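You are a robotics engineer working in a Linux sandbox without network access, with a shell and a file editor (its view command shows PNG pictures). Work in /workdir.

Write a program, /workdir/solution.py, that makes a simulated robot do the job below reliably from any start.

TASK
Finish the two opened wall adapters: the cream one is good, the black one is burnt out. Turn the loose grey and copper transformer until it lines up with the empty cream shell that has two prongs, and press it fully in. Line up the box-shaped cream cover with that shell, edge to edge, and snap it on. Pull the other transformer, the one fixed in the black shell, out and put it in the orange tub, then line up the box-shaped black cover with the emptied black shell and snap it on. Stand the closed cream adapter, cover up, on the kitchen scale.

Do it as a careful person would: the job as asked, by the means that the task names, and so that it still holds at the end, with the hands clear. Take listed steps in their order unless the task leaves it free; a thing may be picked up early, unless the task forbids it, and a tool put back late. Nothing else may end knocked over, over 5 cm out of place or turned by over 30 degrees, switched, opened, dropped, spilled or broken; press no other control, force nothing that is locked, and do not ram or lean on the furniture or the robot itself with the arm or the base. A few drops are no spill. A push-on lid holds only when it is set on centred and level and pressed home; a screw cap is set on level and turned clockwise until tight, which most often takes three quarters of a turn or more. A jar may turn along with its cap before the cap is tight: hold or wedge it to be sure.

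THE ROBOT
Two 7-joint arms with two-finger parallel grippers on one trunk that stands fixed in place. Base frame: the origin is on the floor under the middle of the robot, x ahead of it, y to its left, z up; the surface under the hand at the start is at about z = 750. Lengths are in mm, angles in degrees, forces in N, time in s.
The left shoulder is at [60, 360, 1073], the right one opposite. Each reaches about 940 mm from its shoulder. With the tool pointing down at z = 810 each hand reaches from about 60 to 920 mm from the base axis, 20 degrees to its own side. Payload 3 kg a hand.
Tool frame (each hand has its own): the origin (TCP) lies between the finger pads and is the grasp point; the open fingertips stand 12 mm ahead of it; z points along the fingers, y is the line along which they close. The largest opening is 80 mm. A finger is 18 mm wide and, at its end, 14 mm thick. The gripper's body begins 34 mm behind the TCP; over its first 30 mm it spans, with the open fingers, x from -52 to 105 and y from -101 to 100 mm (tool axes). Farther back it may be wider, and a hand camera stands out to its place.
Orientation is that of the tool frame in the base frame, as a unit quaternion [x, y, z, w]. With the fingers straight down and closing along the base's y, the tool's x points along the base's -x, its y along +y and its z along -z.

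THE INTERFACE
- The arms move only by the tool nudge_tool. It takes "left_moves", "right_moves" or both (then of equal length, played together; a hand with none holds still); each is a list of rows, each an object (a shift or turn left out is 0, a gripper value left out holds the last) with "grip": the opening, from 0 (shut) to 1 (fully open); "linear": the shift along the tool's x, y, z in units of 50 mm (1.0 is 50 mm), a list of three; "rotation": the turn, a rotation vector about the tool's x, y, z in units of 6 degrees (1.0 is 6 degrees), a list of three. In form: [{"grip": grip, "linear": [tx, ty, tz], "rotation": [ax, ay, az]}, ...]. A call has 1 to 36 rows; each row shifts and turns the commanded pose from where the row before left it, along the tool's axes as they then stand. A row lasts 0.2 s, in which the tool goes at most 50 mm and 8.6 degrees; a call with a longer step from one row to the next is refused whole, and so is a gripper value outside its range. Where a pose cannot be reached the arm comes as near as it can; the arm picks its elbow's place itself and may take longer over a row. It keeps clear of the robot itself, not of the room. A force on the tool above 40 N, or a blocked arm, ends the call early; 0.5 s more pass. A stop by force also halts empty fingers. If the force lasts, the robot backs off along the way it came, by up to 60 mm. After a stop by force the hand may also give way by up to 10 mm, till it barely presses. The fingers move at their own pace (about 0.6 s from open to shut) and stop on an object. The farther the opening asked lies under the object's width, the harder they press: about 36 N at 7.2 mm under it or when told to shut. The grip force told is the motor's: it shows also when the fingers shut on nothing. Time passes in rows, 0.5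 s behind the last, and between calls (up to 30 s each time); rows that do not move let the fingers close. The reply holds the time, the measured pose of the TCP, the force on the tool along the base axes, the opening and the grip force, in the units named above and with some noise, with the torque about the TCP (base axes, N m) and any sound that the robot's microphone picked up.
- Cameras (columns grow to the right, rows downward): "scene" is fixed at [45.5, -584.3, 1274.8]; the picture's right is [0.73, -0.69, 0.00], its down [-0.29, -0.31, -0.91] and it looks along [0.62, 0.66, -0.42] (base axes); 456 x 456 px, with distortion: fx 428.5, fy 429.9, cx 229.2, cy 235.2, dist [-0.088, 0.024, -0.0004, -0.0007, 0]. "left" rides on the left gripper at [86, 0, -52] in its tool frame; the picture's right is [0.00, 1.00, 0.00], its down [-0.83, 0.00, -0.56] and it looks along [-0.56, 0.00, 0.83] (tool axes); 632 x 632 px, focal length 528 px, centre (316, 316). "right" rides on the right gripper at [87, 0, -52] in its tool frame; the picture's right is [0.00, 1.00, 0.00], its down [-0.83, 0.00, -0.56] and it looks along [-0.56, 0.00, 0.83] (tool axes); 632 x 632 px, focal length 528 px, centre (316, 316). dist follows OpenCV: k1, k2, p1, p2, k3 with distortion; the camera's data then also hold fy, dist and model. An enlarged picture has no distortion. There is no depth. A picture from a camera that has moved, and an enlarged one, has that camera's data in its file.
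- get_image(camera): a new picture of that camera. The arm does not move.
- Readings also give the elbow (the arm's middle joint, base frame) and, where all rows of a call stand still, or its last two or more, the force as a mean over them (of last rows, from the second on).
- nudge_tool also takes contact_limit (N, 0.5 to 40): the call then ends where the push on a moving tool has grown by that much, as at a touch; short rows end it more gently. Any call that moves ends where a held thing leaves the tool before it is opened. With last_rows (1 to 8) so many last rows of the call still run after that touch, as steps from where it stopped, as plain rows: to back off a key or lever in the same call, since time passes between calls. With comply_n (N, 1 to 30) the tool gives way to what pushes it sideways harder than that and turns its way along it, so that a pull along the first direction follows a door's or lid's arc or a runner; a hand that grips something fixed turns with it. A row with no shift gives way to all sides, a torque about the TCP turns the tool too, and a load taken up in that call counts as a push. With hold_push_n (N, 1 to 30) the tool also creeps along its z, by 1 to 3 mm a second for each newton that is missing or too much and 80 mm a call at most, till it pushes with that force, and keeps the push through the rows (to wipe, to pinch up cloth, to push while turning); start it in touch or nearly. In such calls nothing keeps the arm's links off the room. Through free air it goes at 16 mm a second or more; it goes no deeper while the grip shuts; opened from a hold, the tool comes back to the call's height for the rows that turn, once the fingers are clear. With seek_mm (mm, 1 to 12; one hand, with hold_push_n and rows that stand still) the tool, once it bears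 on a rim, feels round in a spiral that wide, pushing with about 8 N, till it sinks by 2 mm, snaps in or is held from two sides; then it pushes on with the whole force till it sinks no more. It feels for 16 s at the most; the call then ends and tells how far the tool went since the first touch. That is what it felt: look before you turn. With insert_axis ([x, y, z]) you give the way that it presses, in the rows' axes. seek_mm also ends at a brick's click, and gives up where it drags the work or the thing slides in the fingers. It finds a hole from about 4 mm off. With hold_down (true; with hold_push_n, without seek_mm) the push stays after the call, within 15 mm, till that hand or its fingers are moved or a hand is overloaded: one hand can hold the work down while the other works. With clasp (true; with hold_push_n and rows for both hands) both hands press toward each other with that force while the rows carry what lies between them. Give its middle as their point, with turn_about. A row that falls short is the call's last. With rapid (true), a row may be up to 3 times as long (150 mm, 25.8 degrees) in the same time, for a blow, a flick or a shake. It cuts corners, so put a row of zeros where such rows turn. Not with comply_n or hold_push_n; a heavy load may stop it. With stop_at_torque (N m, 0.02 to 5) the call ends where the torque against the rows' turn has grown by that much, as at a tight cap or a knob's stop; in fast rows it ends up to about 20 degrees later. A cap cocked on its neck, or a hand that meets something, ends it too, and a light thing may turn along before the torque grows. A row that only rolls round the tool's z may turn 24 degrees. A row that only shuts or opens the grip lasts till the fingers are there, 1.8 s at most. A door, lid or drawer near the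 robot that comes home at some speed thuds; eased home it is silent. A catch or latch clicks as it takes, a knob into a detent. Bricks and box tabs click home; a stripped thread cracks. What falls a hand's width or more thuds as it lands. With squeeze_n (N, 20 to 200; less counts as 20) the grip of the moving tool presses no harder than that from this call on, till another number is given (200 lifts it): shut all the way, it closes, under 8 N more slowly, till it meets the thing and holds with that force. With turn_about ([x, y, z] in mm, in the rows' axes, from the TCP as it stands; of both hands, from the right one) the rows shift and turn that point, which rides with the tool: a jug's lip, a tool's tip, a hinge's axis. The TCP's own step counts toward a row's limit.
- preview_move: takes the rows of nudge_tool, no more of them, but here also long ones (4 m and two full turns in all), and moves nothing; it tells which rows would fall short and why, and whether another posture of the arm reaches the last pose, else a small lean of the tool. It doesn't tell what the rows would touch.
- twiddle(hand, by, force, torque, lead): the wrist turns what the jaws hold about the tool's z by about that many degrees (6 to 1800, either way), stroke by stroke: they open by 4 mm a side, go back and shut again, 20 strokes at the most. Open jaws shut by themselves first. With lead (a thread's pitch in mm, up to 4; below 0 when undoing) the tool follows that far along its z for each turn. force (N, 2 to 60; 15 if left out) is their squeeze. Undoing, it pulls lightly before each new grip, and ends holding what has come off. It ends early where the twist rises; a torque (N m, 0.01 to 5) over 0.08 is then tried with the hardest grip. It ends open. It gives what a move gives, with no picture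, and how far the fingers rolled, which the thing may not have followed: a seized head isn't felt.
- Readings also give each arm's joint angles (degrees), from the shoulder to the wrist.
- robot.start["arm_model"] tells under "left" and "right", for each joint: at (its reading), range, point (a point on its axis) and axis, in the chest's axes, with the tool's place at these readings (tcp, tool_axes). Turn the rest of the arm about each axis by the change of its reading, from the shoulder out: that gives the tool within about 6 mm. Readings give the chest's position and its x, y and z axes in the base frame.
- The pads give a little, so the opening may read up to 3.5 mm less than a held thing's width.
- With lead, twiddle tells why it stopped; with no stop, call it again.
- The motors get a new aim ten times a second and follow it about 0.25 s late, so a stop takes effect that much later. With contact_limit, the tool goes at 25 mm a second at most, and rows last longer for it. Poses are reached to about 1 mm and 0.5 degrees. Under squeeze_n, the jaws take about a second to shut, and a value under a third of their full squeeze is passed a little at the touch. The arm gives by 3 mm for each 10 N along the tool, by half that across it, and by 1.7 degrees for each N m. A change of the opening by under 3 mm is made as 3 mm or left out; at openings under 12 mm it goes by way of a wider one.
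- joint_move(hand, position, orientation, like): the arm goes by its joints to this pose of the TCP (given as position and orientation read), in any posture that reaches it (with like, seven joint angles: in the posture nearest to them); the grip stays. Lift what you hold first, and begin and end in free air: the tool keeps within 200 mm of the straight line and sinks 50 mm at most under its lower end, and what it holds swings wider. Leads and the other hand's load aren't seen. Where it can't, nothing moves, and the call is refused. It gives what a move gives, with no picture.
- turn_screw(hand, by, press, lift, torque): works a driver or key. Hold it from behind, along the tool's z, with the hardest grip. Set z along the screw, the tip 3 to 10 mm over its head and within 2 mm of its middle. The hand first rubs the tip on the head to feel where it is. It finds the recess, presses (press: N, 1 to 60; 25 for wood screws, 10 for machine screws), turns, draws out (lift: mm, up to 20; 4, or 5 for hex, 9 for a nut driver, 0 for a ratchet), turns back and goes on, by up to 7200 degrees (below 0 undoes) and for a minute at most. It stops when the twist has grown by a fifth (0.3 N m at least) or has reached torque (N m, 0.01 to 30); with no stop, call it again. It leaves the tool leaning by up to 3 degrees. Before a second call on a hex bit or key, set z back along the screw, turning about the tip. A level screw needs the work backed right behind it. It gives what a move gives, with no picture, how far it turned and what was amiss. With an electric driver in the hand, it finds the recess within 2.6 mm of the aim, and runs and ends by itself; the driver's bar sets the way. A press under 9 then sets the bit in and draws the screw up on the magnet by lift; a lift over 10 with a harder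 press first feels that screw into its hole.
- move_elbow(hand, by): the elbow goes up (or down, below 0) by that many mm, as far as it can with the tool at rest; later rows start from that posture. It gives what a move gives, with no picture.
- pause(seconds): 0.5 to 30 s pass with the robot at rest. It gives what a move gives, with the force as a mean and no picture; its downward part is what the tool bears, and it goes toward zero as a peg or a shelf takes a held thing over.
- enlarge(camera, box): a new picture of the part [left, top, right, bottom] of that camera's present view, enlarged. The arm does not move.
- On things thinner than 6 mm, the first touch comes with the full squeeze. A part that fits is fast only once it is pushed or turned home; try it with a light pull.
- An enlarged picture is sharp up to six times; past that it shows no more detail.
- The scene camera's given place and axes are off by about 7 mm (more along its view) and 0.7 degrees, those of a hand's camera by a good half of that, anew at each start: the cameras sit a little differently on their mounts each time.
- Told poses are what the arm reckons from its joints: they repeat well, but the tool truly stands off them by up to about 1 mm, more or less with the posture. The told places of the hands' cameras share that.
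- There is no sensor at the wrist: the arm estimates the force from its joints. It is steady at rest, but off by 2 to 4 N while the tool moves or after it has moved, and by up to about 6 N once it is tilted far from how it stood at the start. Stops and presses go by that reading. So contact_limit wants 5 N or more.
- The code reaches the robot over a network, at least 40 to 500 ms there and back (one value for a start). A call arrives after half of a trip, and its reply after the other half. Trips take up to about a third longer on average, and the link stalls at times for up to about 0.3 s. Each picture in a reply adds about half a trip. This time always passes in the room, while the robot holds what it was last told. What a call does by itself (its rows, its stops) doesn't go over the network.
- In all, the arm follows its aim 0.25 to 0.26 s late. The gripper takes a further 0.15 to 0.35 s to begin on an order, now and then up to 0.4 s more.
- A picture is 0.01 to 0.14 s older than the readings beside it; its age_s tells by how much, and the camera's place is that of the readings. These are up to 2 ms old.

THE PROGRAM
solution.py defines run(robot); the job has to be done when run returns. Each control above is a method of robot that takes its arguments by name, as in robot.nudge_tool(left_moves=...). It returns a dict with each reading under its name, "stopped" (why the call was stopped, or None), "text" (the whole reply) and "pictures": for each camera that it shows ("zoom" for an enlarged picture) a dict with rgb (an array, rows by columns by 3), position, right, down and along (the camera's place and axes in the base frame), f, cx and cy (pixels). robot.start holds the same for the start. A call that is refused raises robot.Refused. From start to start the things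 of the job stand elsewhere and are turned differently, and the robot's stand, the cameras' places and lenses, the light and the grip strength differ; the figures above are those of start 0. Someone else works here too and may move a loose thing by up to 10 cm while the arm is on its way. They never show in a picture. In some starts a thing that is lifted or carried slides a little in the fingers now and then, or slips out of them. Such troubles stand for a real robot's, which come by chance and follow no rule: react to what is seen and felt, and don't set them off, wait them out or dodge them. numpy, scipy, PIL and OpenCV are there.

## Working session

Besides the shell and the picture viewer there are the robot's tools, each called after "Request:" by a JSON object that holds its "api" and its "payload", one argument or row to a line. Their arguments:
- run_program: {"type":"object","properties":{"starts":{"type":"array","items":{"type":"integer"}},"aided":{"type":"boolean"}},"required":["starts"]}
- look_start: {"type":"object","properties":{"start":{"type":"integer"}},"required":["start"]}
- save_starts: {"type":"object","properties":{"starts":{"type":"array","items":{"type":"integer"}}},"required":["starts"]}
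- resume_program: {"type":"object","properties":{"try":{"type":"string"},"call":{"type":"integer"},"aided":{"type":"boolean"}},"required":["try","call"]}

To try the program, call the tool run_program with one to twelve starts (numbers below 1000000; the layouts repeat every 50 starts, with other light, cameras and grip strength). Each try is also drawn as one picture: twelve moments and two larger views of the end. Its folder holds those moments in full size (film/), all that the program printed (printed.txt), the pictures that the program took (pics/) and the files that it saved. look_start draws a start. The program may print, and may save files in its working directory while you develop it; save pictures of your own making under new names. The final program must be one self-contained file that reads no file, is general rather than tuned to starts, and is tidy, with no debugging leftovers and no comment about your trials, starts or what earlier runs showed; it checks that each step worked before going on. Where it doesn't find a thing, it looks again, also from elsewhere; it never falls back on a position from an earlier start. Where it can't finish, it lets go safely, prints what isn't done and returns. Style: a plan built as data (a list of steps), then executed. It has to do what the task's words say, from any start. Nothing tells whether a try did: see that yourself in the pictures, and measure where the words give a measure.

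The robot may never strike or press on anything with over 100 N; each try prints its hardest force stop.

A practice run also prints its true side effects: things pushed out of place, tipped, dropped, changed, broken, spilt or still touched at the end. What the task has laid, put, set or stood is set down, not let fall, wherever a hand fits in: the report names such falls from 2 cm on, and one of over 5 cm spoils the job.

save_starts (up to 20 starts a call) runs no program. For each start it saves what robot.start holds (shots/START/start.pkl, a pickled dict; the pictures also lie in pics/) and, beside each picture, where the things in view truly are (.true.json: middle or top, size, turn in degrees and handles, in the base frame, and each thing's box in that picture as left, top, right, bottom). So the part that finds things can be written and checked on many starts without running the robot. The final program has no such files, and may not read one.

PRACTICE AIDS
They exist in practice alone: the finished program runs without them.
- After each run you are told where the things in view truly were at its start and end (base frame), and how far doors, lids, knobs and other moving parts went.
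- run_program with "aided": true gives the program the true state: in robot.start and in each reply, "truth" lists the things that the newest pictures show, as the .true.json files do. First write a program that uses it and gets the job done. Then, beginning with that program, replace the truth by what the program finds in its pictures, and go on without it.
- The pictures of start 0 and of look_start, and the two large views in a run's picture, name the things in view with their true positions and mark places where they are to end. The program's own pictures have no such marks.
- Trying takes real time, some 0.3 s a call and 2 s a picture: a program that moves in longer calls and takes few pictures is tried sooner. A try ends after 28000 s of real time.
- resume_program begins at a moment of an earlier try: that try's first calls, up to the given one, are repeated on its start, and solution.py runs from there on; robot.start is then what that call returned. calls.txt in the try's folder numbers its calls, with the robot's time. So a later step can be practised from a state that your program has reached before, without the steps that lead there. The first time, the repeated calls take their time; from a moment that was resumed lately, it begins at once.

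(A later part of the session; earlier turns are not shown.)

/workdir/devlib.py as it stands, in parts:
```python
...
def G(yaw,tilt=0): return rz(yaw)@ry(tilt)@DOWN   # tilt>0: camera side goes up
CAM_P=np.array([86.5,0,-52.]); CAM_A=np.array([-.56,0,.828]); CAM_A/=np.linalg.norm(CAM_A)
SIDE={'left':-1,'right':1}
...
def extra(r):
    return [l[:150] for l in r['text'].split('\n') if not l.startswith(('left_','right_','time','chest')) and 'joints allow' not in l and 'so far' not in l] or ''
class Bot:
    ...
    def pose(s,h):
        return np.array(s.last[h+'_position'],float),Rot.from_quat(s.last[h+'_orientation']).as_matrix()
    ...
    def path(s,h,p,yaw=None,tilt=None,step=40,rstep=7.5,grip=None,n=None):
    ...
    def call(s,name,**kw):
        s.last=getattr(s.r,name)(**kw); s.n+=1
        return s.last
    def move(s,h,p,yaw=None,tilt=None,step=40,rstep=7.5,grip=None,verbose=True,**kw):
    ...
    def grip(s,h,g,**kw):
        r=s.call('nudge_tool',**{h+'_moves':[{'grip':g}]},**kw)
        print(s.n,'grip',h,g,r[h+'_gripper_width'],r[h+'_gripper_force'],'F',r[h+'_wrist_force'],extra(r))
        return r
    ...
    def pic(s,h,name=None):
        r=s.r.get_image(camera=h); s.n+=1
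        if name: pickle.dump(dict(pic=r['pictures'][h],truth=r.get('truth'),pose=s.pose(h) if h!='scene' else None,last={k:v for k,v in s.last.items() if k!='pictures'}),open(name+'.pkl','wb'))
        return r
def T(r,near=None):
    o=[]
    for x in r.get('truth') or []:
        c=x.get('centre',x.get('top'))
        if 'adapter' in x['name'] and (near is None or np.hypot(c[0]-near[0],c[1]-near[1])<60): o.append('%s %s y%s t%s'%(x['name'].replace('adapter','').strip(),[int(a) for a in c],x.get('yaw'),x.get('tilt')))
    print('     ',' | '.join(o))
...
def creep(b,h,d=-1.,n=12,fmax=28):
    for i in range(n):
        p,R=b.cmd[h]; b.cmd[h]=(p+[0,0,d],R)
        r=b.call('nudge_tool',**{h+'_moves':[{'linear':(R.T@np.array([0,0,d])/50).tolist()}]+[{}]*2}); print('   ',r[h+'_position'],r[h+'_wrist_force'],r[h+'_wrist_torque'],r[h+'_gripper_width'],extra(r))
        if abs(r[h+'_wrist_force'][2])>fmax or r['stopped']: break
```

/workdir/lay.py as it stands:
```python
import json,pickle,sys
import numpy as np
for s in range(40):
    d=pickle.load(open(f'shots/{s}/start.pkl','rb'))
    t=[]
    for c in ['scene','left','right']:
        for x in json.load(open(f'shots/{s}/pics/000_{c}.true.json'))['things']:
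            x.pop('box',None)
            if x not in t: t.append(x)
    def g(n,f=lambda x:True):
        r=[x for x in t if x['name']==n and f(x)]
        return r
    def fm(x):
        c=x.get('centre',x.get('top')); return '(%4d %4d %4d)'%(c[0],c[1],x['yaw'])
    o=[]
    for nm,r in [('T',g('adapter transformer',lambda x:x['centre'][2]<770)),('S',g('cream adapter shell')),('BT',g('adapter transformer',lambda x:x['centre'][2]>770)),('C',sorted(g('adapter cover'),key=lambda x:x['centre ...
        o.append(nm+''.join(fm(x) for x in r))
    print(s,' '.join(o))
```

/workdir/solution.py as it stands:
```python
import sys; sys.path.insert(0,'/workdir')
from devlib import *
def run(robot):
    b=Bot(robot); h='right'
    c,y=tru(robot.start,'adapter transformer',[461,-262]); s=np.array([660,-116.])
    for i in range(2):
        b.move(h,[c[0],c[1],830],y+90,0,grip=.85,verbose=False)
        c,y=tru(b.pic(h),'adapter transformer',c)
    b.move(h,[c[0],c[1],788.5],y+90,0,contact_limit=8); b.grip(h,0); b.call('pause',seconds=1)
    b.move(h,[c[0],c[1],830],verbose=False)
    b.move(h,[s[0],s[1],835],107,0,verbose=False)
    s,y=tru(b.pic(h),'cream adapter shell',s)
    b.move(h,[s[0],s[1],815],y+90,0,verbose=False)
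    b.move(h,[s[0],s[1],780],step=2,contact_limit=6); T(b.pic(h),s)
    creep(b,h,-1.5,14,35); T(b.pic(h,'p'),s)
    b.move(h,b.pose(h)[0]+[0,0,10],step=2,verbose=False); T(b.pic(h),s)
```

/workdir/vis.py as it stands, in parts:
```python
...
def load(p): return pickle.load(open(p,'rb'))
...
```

View /workdir/my/m.png

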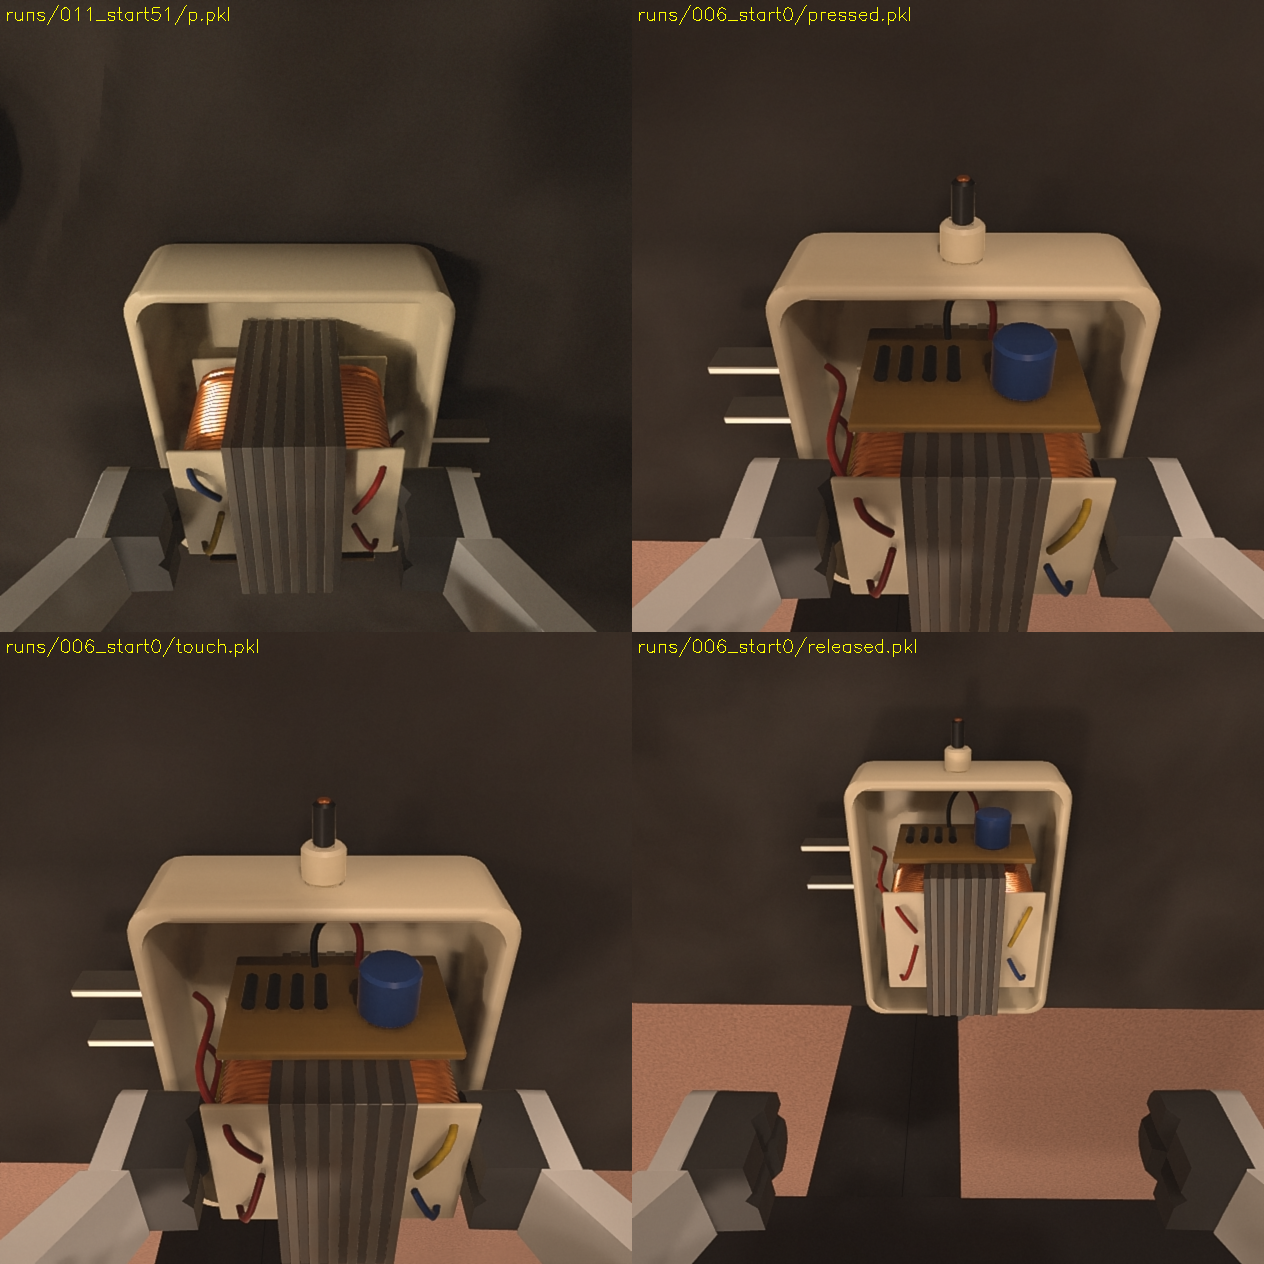

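```bash
cd /workdir && cut -c1-150 runs/011_start51/calls.txt | head -40; for s in 1 101 51; do echo $s; cut -c1-160 runs/010_start$s/printed.txt | head -40; done; cat runs/010_start1/solution.py
```

```text
1 3.3 s nudge_tool
2 3.7 s get_image
3 5.0 s nudge_tool
4 5.5 s get_image
5 8.3 s nudge_tool
6 10.3 s nudge_tool
7 12.2 s pause
8 13.5 s nudge_tool
9 15.9 s nudge_tool
10 16.3 s get_image
11 17.6 s nudge_tool
12 21.3 s nudge_tool
13 21.7 s get_image
14 23.4 s nudge_tool
15 25.0 s nudge_tool
16 26.5 s nudge_tool
17 27.9 s nudge_tool
18 29.4 s nudge_tool
19 30.9 s nudge_tool
20 32.4 s nudge_tool
21 34.0 s nudge_tool
22 35.5 s nudge_tool
23 37.0 s nudge_tool
24 38.5 s nudge_tool
25 40.0 s nudge_tool
26 41.5 s nudge_tool
27 41.9 s get_image
28 46.0 s nudge_tool
29 46.4 s get_image
1
transformer off [5. 0. 0.] touch 801.4 end 800.7 [0.4, 1.4, 21.2] False rel [ 8.2 -0.  21. ] 0.0 shell moved [2. 1. 8.] 0.0
transformer off [4. 0. 0.] touch 792.2 end 792.1 [-6.6, -3.2, 27.6] False rel [ 4.   0.2 21. ] 0.0 shell moved [0. 0. 0.] 0.0
transformer off [3. 0. 0.] touch 792.2 end 791.9 [-8.0, -3.6, 29.0] False rel [ 3.8 -0.8 21. ] 0.0 shell moved [0. 1. 0.] 0.0
transformer off [2. 0. 0.] touch 792.2 end 792.2 [-5.0, -1.8, 27.4] False rel [ 4.3  1.2 21. ] 0.0 shell moved [0. 0. 0.] 0.0
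transformer off [1. 0. 0.] touch 792.4 end 792.0 [-5.3, -2.1, 28.6] False rel [ 3.1  0.5 21. ] 0.0 shell moved [0. 0. 0.] 0.0
transformer off [0. 0. 0.] touch 793.3 end 792.3 [-5.6, -3.1, 29.1] False rel [ 1.2  1.1 21. ] 1.0 shell moved [0. 0. 0.] -1.0
cover off [5. 0. 0.] touch 793.2 end 791.8 [-9.2, -2.8, 28.7] False rel [ 3.6  2.2 34. ] 0.0 shell moved [2. 0. 0.] 0.0
cover off [4. 0. 0.] touch 791.7 end 790.3 [-10.1, -4.0, 27.4] False rel [ 3.6  2.2 34. ] 1.0 shell moved [2. 1. 0.] -1.0
cover off [3. 0. 0.] touch 790.2 end 789.2 [-4.2, -1.4, 22.7] False rel [ 4.6  2.  34. ] 0.0 shell moved [1. 1. 0.] 0.0
cover off [2. 0. 0.] touch 790.3 end 787.5 [-2.3, -0.5, 19.9] False rel [ 3.6  2.3 34. ] 0.0 shell moved [0. 0. 0.] 0.0
cover off [1. 0. 0.] touch 789.0 end 787.4 [-9.4, -4.0, 22.4] True rel [ 0.  0. 34.] 0.0 shell moved [0. 0. 0.] 0.0
101
transformer off [0. 5. 0.] touch 801.8 end 796.1 [-1.7, -4.5, 14.1] False rel [ 1.4  2.  25. ] -1.0 shell moved [0. 2. 0.] 0.0
transformer off [0. 4. 0.] touch 797.8 end 796.7 [-4.4, -3.0, 25.0] False rel [ 2.2  4.9 26. ] -1.0 shell moved [0. 1. 0.] 0.0
transformer off [0. 3. 0.] touch 797.0 end 796.6 [-0.5, -1.9, 22.4] False rel [ 1.8  3.  26. ] -1.0 shell moved [0. 1. 0.] 1.0
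transformer off [0. 2. 0.] touch 796.4 end 796.3 [-0.8, -1.3, 23.5] False rel [ 1.6  2.  25. ] 0.0 shell moved [1. 1. 0.] 0.0
transformer off [0. 1. 0.] touch 796.0 end 795.9 [-3.3, 0.0, 24.6] False rel [ 3.4  1.4 25. ] -1.0 shell moved [0. 0. 0.] 0.0
transformer off [0. 0. 0.] touch 795.7 end 794.3 [-4.2, 1.7, 22.3] False rel [ 2.1  0.7 23. ] -1.0 shell moved [0. 0. 0.] 0.0
cover off [0. 5. 0.] touch 793.0 end 792.1 [-4.2, -0.9, 25.3] False rel [ 3.7  5.2 34. ] 0.0 shell moved [0. 0. 0.] 0.0
cover off [0. 4. 0.] touch 793.9 end 792.4 [-3.2, -2.0, 15.6] True rel [ 0.  0. 34.] 1.0 shell moved [0. 2. 0.] -1.0
51
transformer off [0. 0. 9.] touch 804.0 end 792.5 [1.0, -0.4, 2.6] False rel [ 0.6 -0.2 20. ] 8.0 shell moved [-1.  0.  0.] 1.0
transformer off [0.  0.  7.2] touch 793.3 end 792.4 [-6.3, -2.7, 27.1] False rel [ 1.8  0.4 20. ] 7.0 shell moved [0. 0. 0.] 0.0
transformer off [0.  0.  5.4] touch 793.3 end 792.5 [-5.3, -6.1, 27.7] False rel [-1.   1.5 20. ] -9.0 shell moved [3. 0. 0.] 14.0
transformer off [0.  0.  3.6] touch 793.2 end 792.5 [-2.4, -2.6, 25.5] False rel [ 1.1 -0.9 20. ] 3.0 shell moved [1. 1. 0.] 0.0
transformer off [0.  0.  1.8] touch 793.5 end 792.7 [0.0, -1.5, 23.9] False rel [ 1.  -0.9 20. ] 2.0 shell moved [0. 0. 0.] 0.0
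transformer off [0. 0. 0.] touch 793.4 end 792.7 [-0.1, -0.8, 25.4] False rel [ 0.3 -1.8 20. ] 0.0 shell moved [0. 1. 0.] 0.0
cover off [0. 0. 9.] touch 804.5 end 800.6 [2.9, -1.3, 18.5] False rel [ 3.  -0.9 41. ] 8.0 shell moved [0. 0. 0.] 1.0
cover off [0.  0.  7.2] touch 794.8 end 793.5 [-1.9, -0.6, 12.2] True rel [ 0.  0. 34.] 8.0 shell moved [-1.  0.  0.] -1.0
import sys; sys.path.insert(0,'/workdir')
from devlib import *
def press(b,h):
    heard=False
    for i in range(8):
        creep(b,h,-1.8,1); heard|='snap' in b.last['text']
        if heard or b.last['stopped'] or b.last[h+'_wrist_force'][2]>29: break
    return heard
def run(robot):
    out=sys.stdout; sys.stdout=open('log.txt','w')
    b=Bot(robot); h='right'; mode=int(open('/workdir/mode.txt').read()); open('/workdir/mode.txt','w').write(str(mode+1))
    d=np.eye(3)[mode%3]*[1,1,1.8]
    c,y=tru(robot.start,'adapter transformer',[461,-262]); s=np.array([660,-116.])
    for i in range(2):
        b.move(h,[c[0],c[1],830],y+90,0,grip=.85)
        c,y=tru(b.pic(h),'adapter transformer',c)
    b.move(h,[c[0],c[1],786],y+90,0,contact_limit=8); b.grip(h,0); b.call('pause',seconds=1)
    b.move(h,[c[0],c[1],830])
    def trial(z0,z1,name,offs):
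        s=np.array([660,-116.])
        b.move(h,[s[0],s[1],z0+20],107,0)
        for k in offs:
            s,y=tru(b.pic(h),'cream adapter shell',s)
            p=s+rz(y)@[d[0]*k,d[1]*k,0]
            b.move(h,[p[0],p[1],z0],y+90+d[2]*k,0)
            b.move(h,[p[0],p[1],z1],step=2,contact_limit=6); zt=b.last['right_position'][2]
            ok=press(b,h); r=b.pic(h)
            s2,y2=tru(r,'cream adapter shell',s); c2,y3=tru(r,name,s)
            print(name[8:],'off',d*k,'touch',zt,'end',b.last['right_position'][2],b.last['right_wrist_force'],ok,'rel',np.round(rz(-y2)@(c2-s2),1),y3-y2,'shell moved',s2-s,y2-y,file=out)
            if ok: return
            b.move(h,[p[0],p[1],z0],step=5)
    trial(815,780,'adapter transformer',[5,4,3,2,1,0])
    b.move(h,b.pose(h)[0]); b.grip(h,.85); b.move(h,b.pose(h)[0]+[0,0,70])
    c=[620,-320]; yc=-90
    for i in range(2):
        b.move(h,[c[0],c[1],830],yc+90,0,grip=1)
        c,yc=tru(b.pic(h),'adapter cover',c)
    b.move(h,[c[0],c[1],772],yc+90,0,contact_limit=8); b.grip(h,0); b.call('pause',seconds=1)
    b.move(h,[c[0],c[1],850])
    trial(820,785,'adapter cover',[5,4,3,2,1,0])
    sys.stdout.flush(); sys.stdout=out
```

```bash
cd /workdir && cat > solution.py <<'E'
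import sys; sys.path.insert(0,'/workdir')
from devlib import *
def run(robot):
    b=Bot(robot); h='right'; s=np.array([660,-116.])
    def sh(tag):
        r=b.last; print(tag,r[h+'_position'],r[h+'_wrist_force'],r[h+'_gripper_width'],extra(r)); T(b.pic(h),s)
    p0=b.pose(h)[0]
    b.grip(h,.75); b.move(h,p0+[0,0,30],verbose=False); sh('released')
    b.grip(h,0); b.call('pause',seconds=1)
    b.move(h,p0+[0,0,-5],step=2,contact_limit=6); sh('touch')
    creep(b,h,-1.5,14,34); sh('pressed'); b.pic(h,'p')
E
```

```text
(no output)
```

Request:
{"api": "resume_program", "payload": {
  "try": "011_start51",
  "call": 12,
  "aided": true
}}

```text
start 51: the program ran to its end; ended at 53 s after 22 calls; force stops 0; side effects: adapter core is still touched; picture: runs/012_start51/film.png
truly, at the start (base frame, mm): adapter transformer middle [461.0, -262.0, 769.0], turned 6.0 degrees; cream adapter shell top [660.0, -116.0, 753.0], turned 17.0 degrees; wall adapter middle [650.0, -112.0, 761.0], turned 17.0 degrees; adapter transformer middle [608.0, 73.0, 772.0], turned -90.0 degrees; copper tub middle [830.0, 310.0, 782.0], turned -88.0 degrees; wall adapter middle [607.0, 78.0, 761.0], turned -90.0 degrees; kitchen scale pan top [838.0, 100.0, 768.0], turned -90.0 degrees; adapter cover middle [620.0, -320.0, 765.0], turned -90.0 degrees; adapter cover middle [600.0, 220.0, 765.0], turned -90.0 degrees; kitchen scale tare button middle [734.0, 45.0, 769.0], slid to -0.0 (shut 0.0, open 2.0); bundled power cord middle [768.0, -103.0, 763.0], turned -90.0 degrees; small copper coil middle [870.0, 340.0, 760.0], turned -90.0 degrees; kitchen scale middle [820.0, 100.0, 759.0], turned -90.0 degrees; gold cable connector middle [873.0, -322.0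, 756.0], turned -167.0 degrees; boards tub middle [834.0, 500.0, 782.0], turned -92.0 degrees; antenna cable end middle [910.0, -305.0, 761.0]
truly, at the end (base frame, mm): adapter transformer middle [657.0, -109.0, 773.0], turned 17.0 degrees; cream adapter shell top [662.0, -116.0, 753.0], turned 17.0 degrees; wall adapter middle [653.0, -112.0, 761.0], turned 17.0 degrees; adapter transformer middle [608.0, 73.0, 772.0], turned -90.0 degrees; copper tub middle [830.0, 310.0, 782.0], turned -88.0 degrees; wall adapter middle [607.0, 78.0, 761.0], turned -90.0 degrees; kitchen scale pan top [838.0, 100.0, 768.0], turned -90.0 degrees; bundled power cord middle [768.0, -103.0, 763.0], turned -90.0 degrees; kitchen scale tare button middle [734.0, 45.0, 769.0], slid to -0.0 (shut 0.0, open 2.0); adapter cover middle [620.0, -320.0, 765.0], turned -90.0 degrees; power lead middle [864.0, -51.0, 767.0]; cord strain relief middle [919.0, -47.0, 818.0], turned -81.0 degrees; kitchen scale middle [820.0, 100.0, 759.0], turned -90.0 degrees; adapter cover middle [600.0, 220.0, 765.0], turned -90.0 degrees; inner power wire middle [956.0, -50.0, 820.0]; coiled antenna cable middle [957.0, -270.0, 762.0], turned -90.0 degrees
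truly, parts that move: kitchen scale tare button slides from 0 (shut) to 2 (open) mm: -0 at the start, -0 to -0 on the way, -0 at the end
1 grip right 0.75 59.6 0.1 F [0.0, 0.1, 1.2] 
released [660.3, -116.4, 823.6] [0.0, -1.1, 0.5] 59.6 
      transformer [656, -110, 773] y17.0 t0 | cream  shell [661, -116, 753] y17.0 tNone | wall [651, -113, 761] y17.0 t0
4 grip right 0 0.0 28.1 F [-0.1, -0.8, 0.5] 
6 mv r [ 660. -116.  789.] e [ 0.   0.5 15.8] 0.1 F [0.8, -0.8, 1.7] w 0.0 elb 1266 ["stopped in row 12 (right hand): the force on the tool changed by as much as was asked; the commanded pose now lies on the row's line, as far along as "]
touch [660.4, -115.5, 804.8] [0.8, -0.8, 1.7] 0.0 ["stopped in row 12 (right hand): the force on the tool changed by as much as was asked; the commanded pose now lies on the row's line, as far along as "]
      transformer [656, -110, 773] y17.0 t0 | cream  shell [661, -116, 753] y17.0 tNone | wall [651, -113, 761] y17.0 t0
    [660.6, -115.4, 804.7] [-0.6, -1.4, 5.1] [0.08, 0.16, 0.17] 0.0 
    [660.4, -115.6, 804.7] [0.0, -0.4, 6.8] [0.1, 0.15, 0.18] 0.0 
    [660.7, -115.4, 804.7] [-1.4, -1.5, 9.1] [0.04, 0.2, 0.14] 0.0 
    [660.7, -115.4, 804.6] [-1.8, -1.2, 12.4] [0.04, 0.25, 0.15] 0.0 
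    [660.8, -115.3, 804.6] [-2.6, -1.4, 14.6] [0.03, 0.25, 0.14] 0.0 
    [660.7, -115.3, 804.0] [-4.9, -2.7, 18.1] [0.06, 0.24, 0.12] 0.0 ['heard: snap']
    [660.7, -115.3, 803.9] [-5.2, -3.0, 20.8] [0.04, 0.27, 0.12] 0.0 
    [660.9, -115.3, 803.9] [-6.1, -3.3, 22.7] [0.03, 0.26, 0.11] 0.0 
    [661.0, -115.2, 803.9] [-7.6, -4.2, 26.5] [0.05, 0.33, 0.09] 0.0 
    [661.1, -115.2, 803.9] [-8.7, -4.6, 28.5] [0.01, 0.31, 0.09] 0.0 
    [661.4, -114.9, 804.1] [-10.4, -5.3, 32.5] [0.0, 0.37, 0.08] 0.0 
    [661.6, -114.8, 804.1] [-9.3, -6.6, 34.0] [0.0, 0.37, 0.07] 0.0 
    [661.7, -114.7, 804.0] [-9.0, -5.5, 37.4] [-0.03, 0.38, 0.08] 0.0 
pressed [661.7, -114.7, 804.0] [-9.0, -5.5, 37.4] 0.0 
      transformer [657, -109, 773] y17.0 t0 | cream  shell [662, -116, 753] y17.0 tNone | wall [653, -112, 761] y17.0 t0
```

```bash
cd /workdir && python3 lay.py && python3 - <<'E'
import pickle,json,numpy as np
d=pickle.load(open('shots/0/start.pkl','rb'))
print([k for k in d.keys()])
m=d['arm_model']['right']
print(json.dumps(m)[:1500])
zs=set()
for s in range(40):
    for c in ['scene','left','right']:
        for x in json.load(open(f'shots/{s}/pics/000_{c}.true.json'))['things']:
            if 'adapter' in x['name'] and 'foot_top_z' in x: zs.add((x['name'],tuple(x['foot_top_z']),tuple(x['size'])))
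print(zs)
P=np.array([[*pickle.load(open(f'shots/{s}/start.pkl','rb'))['left_position'],*pickle.load(open(f'shots/{s}/start.pkl','rb'))['right_position'],*pickle.load(open(f'shots/{s}/start.pkl','rb'))['chest position']] for s in range(40)])
print(P.min(0),P.max(0))
E
```

```text
0 T( 555 -201  115) S( 477  -69  -89) BT( 608   23  -90) C( 620 -370  -90)( 600  170  -90) tub( 830  260  -88) sc( 838   50  -90)
1 T( 461 -262    6) S( 660 -116   17) BT( 608   73  -90) C( 620 -320  -90)( 600  220  -90) tub( 830  310  -88) sc( 838  100  -90)
2 T( 494   26   61) S( 723 -378 -178) BT( 608   23  -90) C( 620 -370  -90)( 600  170  -90) tub( 830  260  -88) sc( 838   50  -90)
3 T( 438 -120 -154) S( 692 -280    3) BT( 558   73  -90) C( 570 -320  -90)( 550  220  -90) tub( 780  310  -88) sc( 788  100  -90)
4 T( 567 -129 -101) S( 429 -200  -97) BT( 558   73  -90) C( 570 -320  -90)( 550  220  -90) tub( 728  298  -94) sc( 788  100  -90)
5 T( 737 -241 -165) S( 524 -165   55) BT( 608  123  -90) C( 620 -270  -90)( 600  270  -90) tub( 830  360  -88) sc( 838  150  -90)
6 T( 791 -183  112) S( 482 -150   18) BT( 608  123  -90) C( 620 -270  -90)( 600  270  -90) tub( 831  333   90) sc( 838  150  -90)
7 T( 666 -282  -22) S( 441  -75   89) BT( 558   73  -90) C( 570 -320  -90)( 550  220  -90) tub( 780  310  -88) sc( 788  100  -90)
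8 T( 467  -93   66) S( 639 -335  180) BT( 458   23  -90) C( 470 -370  -90)( 450  170  -90) tub( 680  260  -88) sc( 688   50  -90)
9 T( 445  -20  157) S( 750 -390 -100) BT( 608   23  -90) C( 620 -370  -90)( 600  170  -90) tub( 830  260  -88) sc( 838   50  -90)
10 T( 570  -69 -112) S( 380  -40  -55) BT( 508   73  -90) C( 520 -320  -90)( 500  220  -90) tub( 730  310  -88) sc( 738  100  -90)
11 T( 468  -84 -136) S( 631 -226  -55) BT( 608   23  -90) C( 620 -370  -90)( 600  170  -90) tub( 830  260  -88) sc( 838   50  -90)
12 T( 578 -234  -31) S( 537 -491  172) BT( 558   23  -90) C( 570 -370  -90)( 550  170  -90) tub( 780  260  -88) sc( 788   50  -90)
13 T( 470 -178   90) S( 712 -256   38) BT( 558  123  -90) C( 570 -270  -90)( 550  270  -90) tub( 780  360  -88) sc( 788  150  -90)
14 T( 451    6 -154) S( 567  -21  174) BT( 558  123  -90) C( 570 -270  -90)( 550  270  -90) tub( 780  360  -88) sc( 788  150  -90)
15 T( 642 -276 -119) S( 480 -350  174) BT( 608   23  -90) C( 620 -370  -90)( 600  170  -90) tub( 830  260  -88) sc( 838   50  -90)
16 T( 253 -213  -80) S( 312  -77   11) BT( 408   73  -90) C( 420 -320  -90)( 400  220  -90) tub( 630  310  -88) sc( 638  100  -90)
17 T( 667  -64   -4) S( 478 -113   50) BT( 608   23  -90) C( 620 -370  -90)( 600  170  -90) tub( 830  260  -88) sc( 838   50  -90)
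18 T( 592  -17  -98) S( 531 -373  148) BT( 608  123  -90) C( 620 -270  -90)( 600  270  -90) tub( 830  360  -88) sc( 838  150  -90)
19 T( 429   65  -74) S( 696 -342  -40) BT( 558   73  -90) C( 570 -320  -90)( 550  220  -90) tub( 780  310  -88) sc( 788  100  -90)
20 T( 480 -311   56) S( 720 -268 -159) BT( 608   73  -90) C( 620 -320  -90)( 600  220  -90) tub( 830  310  -88) sc( 838  100  -90)
21 T( 580  -91   40) S( 451 -233   18) BT( 558   73  -90) C( 570 -320  -90)( 550  220  -90) tub( 780  310  -88) sc( 788  100  -90)
22 T( 556 -231   71) S( 421 -163  139) BT( 558   73  -90) C( 570 -320  -90)( 550  220  -90) tub( 780  310  -88) sc( 788  100  -90)
23 T( 628 -238  -47) S( 485 -307  143) BT( 608   73  -90) C( 620 -320  -90)( 600  220  -90) tub( 830  310  -88) sc( 838  100  -90)
24 T( 681  -50   86) S( 513 -129   82) BT( 608   73  -90) C( 620 -320  -90)( 600  220  -90) tub( 830  310  -88) sc( 838  100  -90)
25 T( 726 -228   38) S( 469 -187  120) BT( 608  123  -90) C( 620 -270  -90)( 600  270  -90) tub( 830  360  -88) sc( 838  150  -90)
26 T( 360  -49    3) S( 466 -210   22) BT( 408   73  -90) C( 420 -320  -90)( 400  220  -90) tub( 854  410 -179) sc( 638  100  -90)
27 T( 507 -228  145) S( 516  -59  168) BT( 608  123  -90) C( 620 -270  -90)( 600  270  -90) tub( 830  360  -88) sc( 838  150  -90)
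28 T( 675  -53   14) S( 595 -377 -169) BT( 608  123  -90) C( 620 -270  -90)( 600  270  -90) tub( 830  360  -88) sc( 838  150  -90)
29 T( 583  -23  115) S( 437 -100 -144) BT( 558  123  -90) C( 570 -270  -90)( 550  270  -90) tub( 780  360  -88) sc( 788  150  -90)
30 T( 453  -54 -115) S( 577 -184 -174) BT( 608   73  -90) C( 620 -320  -90)( 600  220  -90) tub( 830  310  -88) sc( 838  100  -90)
31 T( 546  -77 -124) S( 473 -269  138) BT( 608   73  -90) C( 620 -320  -90)( 600  220  -90) tub( 830  310  -88) sc( 838  100  -90)
32 T( 628 -147   -3) S( 695 -397    6) BT( 558   23  -90) C( 570 -370  -90)( 550  170  -90) tub( 740  241  -97) sc( 788   50  -90)
33 T( 479  -17   60) S( 499 -361  151) BT( 608   23  -90) C( 620 -370  -90)( 600  170  -90) tub( 614  322 -177) sc( 838   50  -90)
34 T( 589 -215   44) S( 411  -90  -33) BT( 458  123  -90) C( 470 -270  -90)( 450  270  -90) tub( 680  360  -88) sc( 688  150  -90)
35 T( 551  -96  -99) S( 500 -254   85) BT( 608   73  -90) C( 620 -320  -90)( 600  220  -90) tub( 830  310  -88) sc( 838  100  -90)
36 T( 591 -222 -130) S( 689 -263  -94) BT( 558   73  -90) C( 570 -320  -90)( 550  220  -90) tub( 780  310  -88) sc( 788  100  -90)
37 T( 561  -75 -157) S( 457 -218  -89) BT( 608   73  -90) C( 620 -320  -90)( 600  220  -90) tub( 830  310  -88) sc( 838  100  -90)
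38 T( 427  -37   96) S( 547  -54    8) BT( 558   73  -90) C( 570 -320  -90)( 550  220  -90) tub( 780  310  -88) sc( 788  100  -90)
39 T( 492 -149 -168) S( 371 -223   13) BT( 458  123  -90) C( 470 -270  -90)( 450  270  -90) tub( 612  338   93) sc( 688  150  -90)
['stopped', 'text', 'time', 'left_position', 'left_orientation', 'left_wrist_force', 'left_wrist_torque', 'left_gripper_width', 'left_gripper_force', 'left_joint angles', 'left_elbow', 'right_position', 'right_orientation', 'right_wrist_force', 'right_wrist_torque', 'right_gripper_width', 'right_gripper_force', 'right_joint angles', 'right_elbow', 'chest position', 'chest axes', 'pictures', 'arm_model']
{"at": [5.45, 2.24, -0.54, 111.67, 0.04, 66.17, 4.87], "range": [[-164.0, 164.0], [-99.0, 99.0], [-164.0, 164.0], [6.0, 174.0], [-164.0, 164.0], [-33.0, 179.0], [-209.0, 119.0]], "point": [[60.0, -360.0, 0.0], [60.0, -360.0, 0.0], [72.3, -358.8, 315.8], [154.4, -351.8, 312.5], [537.5, -318.9, 232.3], [537.5, -318.9, 232.3], [625.0, -311.4, 125.2]], "axis": [[0.0, 0.0, 1.0], [-0.0949, 0.9955, 0.0], [0.0389, 0.0037, 0.9992], [-0.0855, 0.9963, -0.0004], [0.9108, 0.078, -0.4054], [-0.0853, 0.9964, 0.0002], [-0.0015, 0.0001, -1.0]], "slides": [false, false, false, false, false, false, false], "tcp": [624.9, -311.4, 25.2], "tool_axes": [[-1.0, -0.0004, 0.0015], [-0.0004, 1.0, 0.0001], [-0.0015, 0.0001, -1.0]]}
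{('adapter cover', (750.0, 780.0), (62.0, 82.0, 30.0)), ('adapter transformer', (750.0, 788.0), (50.0, 61.0, 38.0)), ('wall adapter', (750.0, 772.0), (78.0, 95.0, 22.0)), ('adapter transformer', (753.0, 791.0), (50.0, 61.0, 38.0))}
[ 4.8710e+02  1.1300e+02  1.0276e+03  4.3360e+02 -3.6130e+02  1.0261e+03
 -2.0000e-01 -1.0000e-01  1.0727e+03] [ 6.5420e+02  3.9800e+02  1.1353e+03  6.3180e+02 -1.3530e+02  1.1323e+03
  1.0000e-01  2.0000e-01  1.0733e+03]
```

```bash
cd /workdir && cat > solution.py <<'E'
import sys; sys.path.insert(0,'/workdir')
from devlib import *
def run(robot):
    b=Bot(robot)
    for k,(x,y,t) in enumerate([(400,250,30),(560,220,15)]):
        for h in SIDE:
            p=np.array([x,-SIDE[h]*y,1200.])-G(0,t)@CAM_P
            r=b.move(h,p,0,t,verbose=False)
            if r['stopped'] or 'out of' in r['text']: print(extra(r))
        for h in SIDE: b.pic(h,'ov%d%s'%(k,h[0]))
E
```

```text
(no output)
```

Request:
{"api": "run_program", "payload": {
  "starts": [16,26,33,12,6,39],
  "aided": true
}}

```text
start 16: the program ran to its end; ended at 10 s after 8 calls; force stops 0; side effects: none; picture: runs/013_start16/film.png
truly, at the start (base frame, mm): adapter transformer middle [253.0, -213.0, 769.0], turned -80.0 degrees; cream adapter shell top [312.0, -77.0, 753.0], turned 11.0 degrees; wall adapter middle [303.0, -72.0, 761.0], turned 11.0 degrees; adapter transformer middle [408.0, 73.0, 772.0], turned -90.0 degrees; copper tub middle [630.0, 310.0, 782.0], turned -88.0 degrees; wall adapter middle [407.0, 78.0, 761.0], turned -90.0 degrees; kitchen scale pan top [638.0, 100.0, 768.0], turned -90.0 degrees; bundled power cord middle [568.0, -102.0, 763.0], turned -90.0 degrees; adapter cover middle [420.0, -320.0, 765.0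], turned -90.0 degrees; small copper coil middle [670.0, 340.0, 760.0], turned -90.0 degrees; gold cable connector middle [673.0, -322.0, 756.0], turned -167.0 degrees; antenna cable end middle [710.0, -305.0, 761.0]; cord strain relief middle [719.0, -47.0, 818.0], turned -81.0 degrees; kitchen scale middle [620.0, 100.0, 759.0], turned -90.0 degrees; adapter cover middle [400.0, 220.0, 765.0], turned -90.0 degrees; antenna lead middle [757.0, -296.0, 774.0]
truly, at the end (base frame, mm): adapter transformer middle [253.0, -213.0, 769.0], turned -80.0 degrees; cream adapter shell top [312.0, -77.0, 753.0], turned 11.0 degrees; wall adapter middle [303.0, -72.0, 761.0], turned 11.0 degrees; adapter transformer middle [408.0, 73.0, 772.0], turned -90.0 degrees; copper tub middle [630.0, 310.0, 782.0], turned -88.0 degrees; wall adapter middle [407.0, 78.0, 761.0], turned -90.0 degrees; kitchen scale pan top [638.0, 100.0, 768.0], turned -90.0 degrees; cord strain relief middle [719.0, -47.0, 818.0], turned -81.0 degrees; inner power wire middle [756.0, -50.0, 820.0]; recorder main board middle [883.0, -169.0, 867.0], turned -81.0 degrees; antenna lead middle [757.0, -296.0, 774.0]; antenna cable end middle [710.0, -305.0, 761.0]; kitchen scale middle [620.0, 100.0, 759.0], turned -90.0 degrees; bundled power cord middle [568.0, -102.0, 763.0], turned -90.0 degrees; gold cable connector middle [673.0, -322.0, 756.0], turned -167.0 degrees; small copper coil middle [670.0, 340.0, 760.0], turned -90.0 degrees
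truly, parts that move: kitchen scale tare button slides from 0 (shut) to 2 (open) mm: -0 at the start, -0 to -0 on the way, -0 at the end

start 26: the program ran to its end; ended at 7 s after 8 calls; force stops 0; side effects: none; picture: runs/013_start26/film.png
truly, at the start (base frame, mm): adapter transformer middle [360.0, -49.0, 769.0], turned 3.0 degrees; cream adapter shell top [466.0, -210.0, 753.0], turned 22.0 degrees; wall adapter middle [456.0, -207.0, 761.0], turned 22.0 degrees; adapter transformer middle [408.0, 73.0, 772.0], turned -90.0 degrees; copper tub middle [854.0, 410.0, 782.0], turned -179.0 degrees; wall adapter middle [407.0, 78.0, 761.0], turned -90.0 degrees; kitchen scale pan top [638.0, 100.0, 768.0], turned -90.0 degrees; boards tub middle [634.0, 500.0, 782.0], turned -92.0 degrees; small circuit board middle [670.0, 500.0, 761.0], turned -78.0 degrees; kitchen scale middle [620.0, 100.0, 759.0], turned -90.0 degrees; adapter cover middle [400.0, 220.0, 765.0], turned -90.0 degrees; bundled power cord middle [568.0, -102.0, 763.0], turned -90.0 degrees; cord strain relief middle [719.0, -47.0, 818.0], turned -81.0 degrees; slim hard drive middle [844.0, 171.0, 788.0], turned 47.0 degrees; adapter cover middle [420.0, -320.0, 765.0], turned -90.0 degrees; inner power wire middle [756.0, -50.0, 820.0]
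truly, at the end (base frame, mm): adapter transformer middle [360.0, -49.0, 769.0], turned 3.0 degrees; cream adapter shell top [466.0, -210.0, 753.0], turned 22.0 degrees; wall adapter middle [456.0, -207.0, 761.0], turned 22.0 degrees; adapter transformer middle [408.0, 73.0, 772.0], turned -90.0 degrees; copper tub middle [854.0, 410.0, 782.0], turned -179.0 degrees; wall adapter middle [407.0, 78.0, 761.0], turned -90.0 degrees; kitchen scale pan top [638.0, 100.0, 768.0], turned -90.0 degrees; cord strain relief middle [719.0, -47.0, 818.0], turned -81.0 degrees; inner power wire middle [756.0, -50.0, 820.0]; recorder main board middle [883.0, -169.0, 867.0], turned -81.0 degrees; antenna lead middle [757.0, -296.0, 774.0]; antenna cable end middle [710.0, -305.0, 761.0]; kitchen scale middle [620.0, 100.0, 759.0], turned -90.0 degrees; bundled power cord middle [568.0, -102.0, 763.0], turned -90.0 degrees; gold cable connector middle [673.0, -322.0, 756.0], turned -167.0 degrees; antenna plug middle [776.0, -316.0, 779.0], turned -81.0 degrees
truly, parts that move: kitchen scale tare button slides from 0 (shut) to 2 (open) mm: -0 at the start, -0 to -0 on the way, -0 at the end

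start 33: the program ran to its end; ended at 8 s after 8 calls; force stops 0; side effects: none; picture: runs/013_start33/film.png
truly, at the start (base frame, mm): adapter transformer middle [479.0, -17.0, 769.0], turned 60.0 degrees; cream adapter shell top [499.0, -361.0, 753.0], turned 151.0 degrees; wall adapter middle [503.0, -371.0, 761.0], turned 151.0 degrees; adapter transformer middle [608.0, 23.0, 772.0], turned -90.0 degrees; copper tub middle [614.0, 322.0, 782.0], turned -177.0 degrees; wall adapter middle [607.0, 28.0, 761.0], turned -90.0 degrees; kitchen scale pan top [838.0, 50.0, 768.0], turned -90.0 degrees; adapter cover middle [600.0, 170.0, 765.0], turned -90.0 degrees; adapter cover middle [620.0, -370.0, 765.0], turned -90.0 degrees; small copper coil middle [645.0, 283.0, 760.0], turned -179.0 degrees; kitchen scale tare button middle [734.0, -5.0, 769.0], slid to -0.0 (shut 0.0, open 2.0); kitchen scale middle [820.0, 50.0, 759.0], turned -90.0 degrees
truly, at the end (base frame, mm): adapter transformer middle [479.0, -17.0, 769.0], turned 60.0 degrees; cream adapter shell top [499.0, -361.0, 753.0], turned 151.0 degrees; wall adapter middle [503.0, -371.0, 761.0], turned 151.0 degrees; adapter transformer middle [608.0, 23.0, 772.0], turned -90.0 degrees; copper tub middle [614.0, 322.0, 782.0], turned -177.0 degrees; wall adapter middle [607.0, 28.0, 761.0], turned -90.0 degrees; kitchen scale pan top [838.0, 50.0, 768.0], turned -90.0 degrees; adapter cover middle [600.0, 170.0, 765.0], turned -90.0 degrees; small copper coil middle [645.0, 283.0, 760.0], turned -179.0 degrees; adapter cover middle [620.0, -370.0, 765.0], turned -90.0 degrees; bundled power cord middle [768.0, -153.0, 763.0], turned -90.0 degrees; kitchen scale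 tare button middle [734.0, -5.0, 769.0], slid to -0.0 (shut 0.0, open 2.0); cord strain relief middle [919.0, -97.0, 818.0], turned -81.0 degrees; kitchen scale middle [820.0, 50.0, 759.0], turned -90.0 degrees; power lead middle [864.0, -101.0, 767.0]
truly, parts that move: kitchen scale tare button slides from 0 (shut) to 2 (open) mm: -0 at the start, -0 to -0 on the way, -0 at the end

start 12: the program ran to its end; ended at 7 s after 8 calls; force stops 0; side effects: none; picture: runs/013_start12/film.png
truly, at the start (base frame, mm): adapter transformer middle [578.0, -234.0, 769.0], turned -31.0 degrees; cream adapter shell top [537.0, -491.0, 753.0], turned 172.0 degrees; wall adapter middle [544.0, -499.0, 761.0], turned 172.0 degrees; adapter transformer middle [558.0, 23.0, 772.0], turned -90.0 degrees; copper tub middle [780.0, 260.0, 782.0], turned -88.0 degrees; wall adapter middle [557.0, 28.0, 761.0], turned -90.0 degrees; kitchen scale pan top [788.0, 50.0, 768.0], turned -90.0 degrees; adapter cover middle [570.0, -370.0, 765.0], turned -90.0 degrees; adapter cover middle [550.0, 170.0, 765.0], turned -90.0 degrees; kitchen scale tare button middle [684.0, -5.0, 769.0], slid to -0.0 (shut 0.0, open 2.0); kitchen scale middle [770.0, 50.0, 759.0], turned -90.0 degrees; small copper coil middle [820.0, 290.0, 760.0], turned -90.0 degrees; bundled power cord middle [718.0, -152.0, 763.0], turned -90.0 degrees
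truly, at the end (base frame, mm): adapter transformer middle [578.0, -234.0, 769.0], turned -31.0 degrees; cream adapter shell top [537.0, -491.0, 753.0], turned 172.0 degrees; wall adapter middle [544.0, -499.0, 761.0], turned 172.0 degrees; adapter transformer middle [558.0, 23.0, 772.0], turned -90.0 degrees; copper tub middle [780.0, 260.0, 782.0], turned -88.0 degrees; wall adapter middle [557.0, 28.0, 761.0], turned -90.0 degrees; kitchen scale pan top [788.0, 50.0, 768.0], turned -90.0 degrees; adapter cover middle [550.0, 170.0, 765.0], turned -90.0 degrees; bundled power cord middle [718.0, -152.0, 763.0], turned -90.0 degrees; adapter cover middle [570.0, -370.0, 765.0], turned -90.0 degrees; cord strain relief middle [869.0, -97.0, 818.0], turned -81.0 degrees; small copper coil middle [820.0, 290.0, 760.0], turned -90.0 degrees; kitchen scale tare button middle [684.0, -5.0, 769.0], slid to -0.0 (shut 0.0, open 2.0); power lead middle [814.0, -101.0, 767.0]; kitchen scale middle [770.0, 50.0, 759.0], turned -90.0 degrees; inner power wire middle [906.0, -100.0, 820.0]
truly, parts that move: kitchen scale tare button slides from 0 (shut) to 2 (open) mm: -0 at the start, -0 to -0 on the way, -0 at the end

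start 6: the program ran to its end; ended at 8 s after 8 calls; force stops 0; side effects: none; picture: runs/013_start6/film.png
truly, at the start (base frame, mm): adapter transformer middle [791.0, -183.0, 769.0], turned 112.0 degrees; cream adapter shell top [482.0, -150.0, 753.0], turned 18.0 degrees; wall adapter middle [472.0, -146.0, 761.0], turned 18.0 degrees; adapter transformer middle [608.0, 123.0, 772.0], turned -90.0 degrees; copper tub middle [831.0, 333.0, 782.0], turned 90.0 degrees; wall adapter middle [607.0, 128.0, 761.0], turned -90.0 degrees; kitchen scale pan top [838.0, 150.0, 768.0], turned -90.0 degrees; adapter cover middle [620.0, -270.0, 765.0], turned -90.0 degrees; adapter cover middle [600.0, 270.0, 765.0], turned -90.0 degrees; bundled power cord middle [768.0, -53.0, 763.0], turned -90.0 degrees
truly, at the end (base frame, mm): adapter transformer middle [791.0, -183.0, 769.0], turned 112.0 degrees; cream adapter shell top [482.0, -150.0, 753.0], turned 18.0 degrees; wall adapter middle [472.0, -146.0, 761.0], turned 18.0 degrees; adapter transformer middle [608.0, 123.0, 772.0], turned -90.0 degrees; copper tub middle [831.0, 333.0, 782.0], turned 90.0 degrees; wall adapter middle [607.0, 128.0, 761.0], turned -90.0 degrees; kitchen scale pan top [838.0, 150.0, 768.0], turned -90.0 degrees; adapter cover middle [620.0, -270.0, 765.0], turned -90.0 degrees; adapter cover middle [600.0, 270.0, 765.0], turned -90.0 degrees; kitchen scale tare button middle [734.0, 95.0, 769.0], slid to -0.0 (shut 0.0, open 2.0); small copper coil middle [790.0, 304.0, 760.0], turned 88.0 degrees; kitchen scale middle [820.0, 150.0, 759.0], turned -90.0 degrees; bundled power cord middle [768.0, -53.0, 763.0], turned -90.0 degrees; gold cable connector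 middle [873.0, -272.0, 756.0], turned -167.0 degrees
truly, parts that move: kitchen scale tare button slides from 0 (shut) to 2 (open) mm: -0 at the start, -0 to -0 on the way, -0 at the end

start 39: the program ran to its end; ended at 8 s after 8 calls; force stops 0; side effects: none; picture: runs/013_start39/film.png
truly, at the start (base frame, mm): adapter transformer middle [492.0, -149.0, 769.0], turned -168.0 degrees; cream adapter shell top [371.0, -223.0, 753.0], turned 13.0 degrees; wall adapter middle [362.0, -219.0, 761.0], turned 13.0 degrees; adapter transformer middle [458.0, 123.0, 772.0], turned -90.0 degrees; copper tub middle [612.0, 338.0, 782.0], turned 93.0 degrees; wall adapter middle [457.0, 128.0, 761.0], turned -90.0 degrees; kitchen scale pan top [688.0, 150.0, 768.0], turned -90.0 degrees; adapter cover middle [470.0, -270.0, 765.0], turned -90.0 degrees; small copper coil middle [572.0, 307.0, 760.0], turned 91.0 degrees; kitchen scale middle [670.0, 150.0, 759.0], turned -90.0 degrees; bundled power cord middle [618.0, -52.0, 763.0], turned -90.0 degrees; gold cable connector middle [723.0, -272.0, 756.0], turned -167.0 degrees; antenna cable end middle [760.0, -255.0, 761.0]; kitchen scale tare button middle [584.0, 95.0, 769.0], slid to -0.0 (shut 0.0, open 2.0); adapter cover middle [450.0, 270.0, 765.0], turned -90.0 degrees; antenna lead middle [807.0, -246.0, 774.0]
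truly, at the end (base frame, mm): adapter transformer middle [492.0, -149.0, 769.0], turned -168.0 degrees; cream adapter shell top [371.0, -223.0, 753.0], turned 13.0 degrees; wall adapter middle [362.0, -219.0, 761.0], turned 13.0 degrees; adapter transformer middle [458.0, 123.0, 772.0], turned -90.0 degrees; copper tub middle [612.0, 338.0, 782.0], turned 93.0 degrees; wall adapter middle [457.0, 128.0, 761.0], turned -90.0 degrees; kitchen scale pan top [688.0, 150.0, 768.0], turned -90.0 degrees; kitchen scale middle [670.0, 150.0, 759.0], turned -90.0 degrees; small copper coil middle [572.0, 307.0, 760.0], turned 91.0 degrees; kitchen scale tare button middle [584.0, 95.0, 769.0], slid to -0.0 (shut 0.0, open 2.0); gold cable connector middle [723.0, -272.0, 756.0], turned -167.0 degrees; antenna cable end middle [760.0, -255.0, 761.0]; adapter cover middle [470.0, -270.0, 765.0], turned -90.0 degrees; antenna lead middle [807.0, -246.0, 774.0]; bundled power cord middle [618.0, -52.0, 763.0], turned -90.0 degrees; cord strain relief middle [769.0, 3.0, 818.0], turned -81.0 degrees
truly, parts that move: kitchen scale tare button slides from 0 (shut) to 2 (open) mm: -0 at the start, -0 to -0 on the way, -0 at the end
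```

```bash
cd /workdir && python3 - <<'E'
import pickle,cv2,numpy as np
rows=[]
for s in [16,26,33]:
    ims=[]
    for n in ['ov0r','ov1r','ov0l','ov1l']:
        im=pickle.load(open(f'runs/013_start{s}/{n}.pkl','rb'))['pic']['rgb'][:,:,::-1].copy()
        im=cv2.resize(im,(500,500),interpolation=cv2.INTER_AREA)
        cv2.putText(im,f'{s} {n}',(5,20),0,.6,(0,255,255),1); ims.append(im)
    rows.append(np.hstack(ims))
cv2.imwrite('my/m.png',np.vstack(rows))
E
```

```text
(no output)
```

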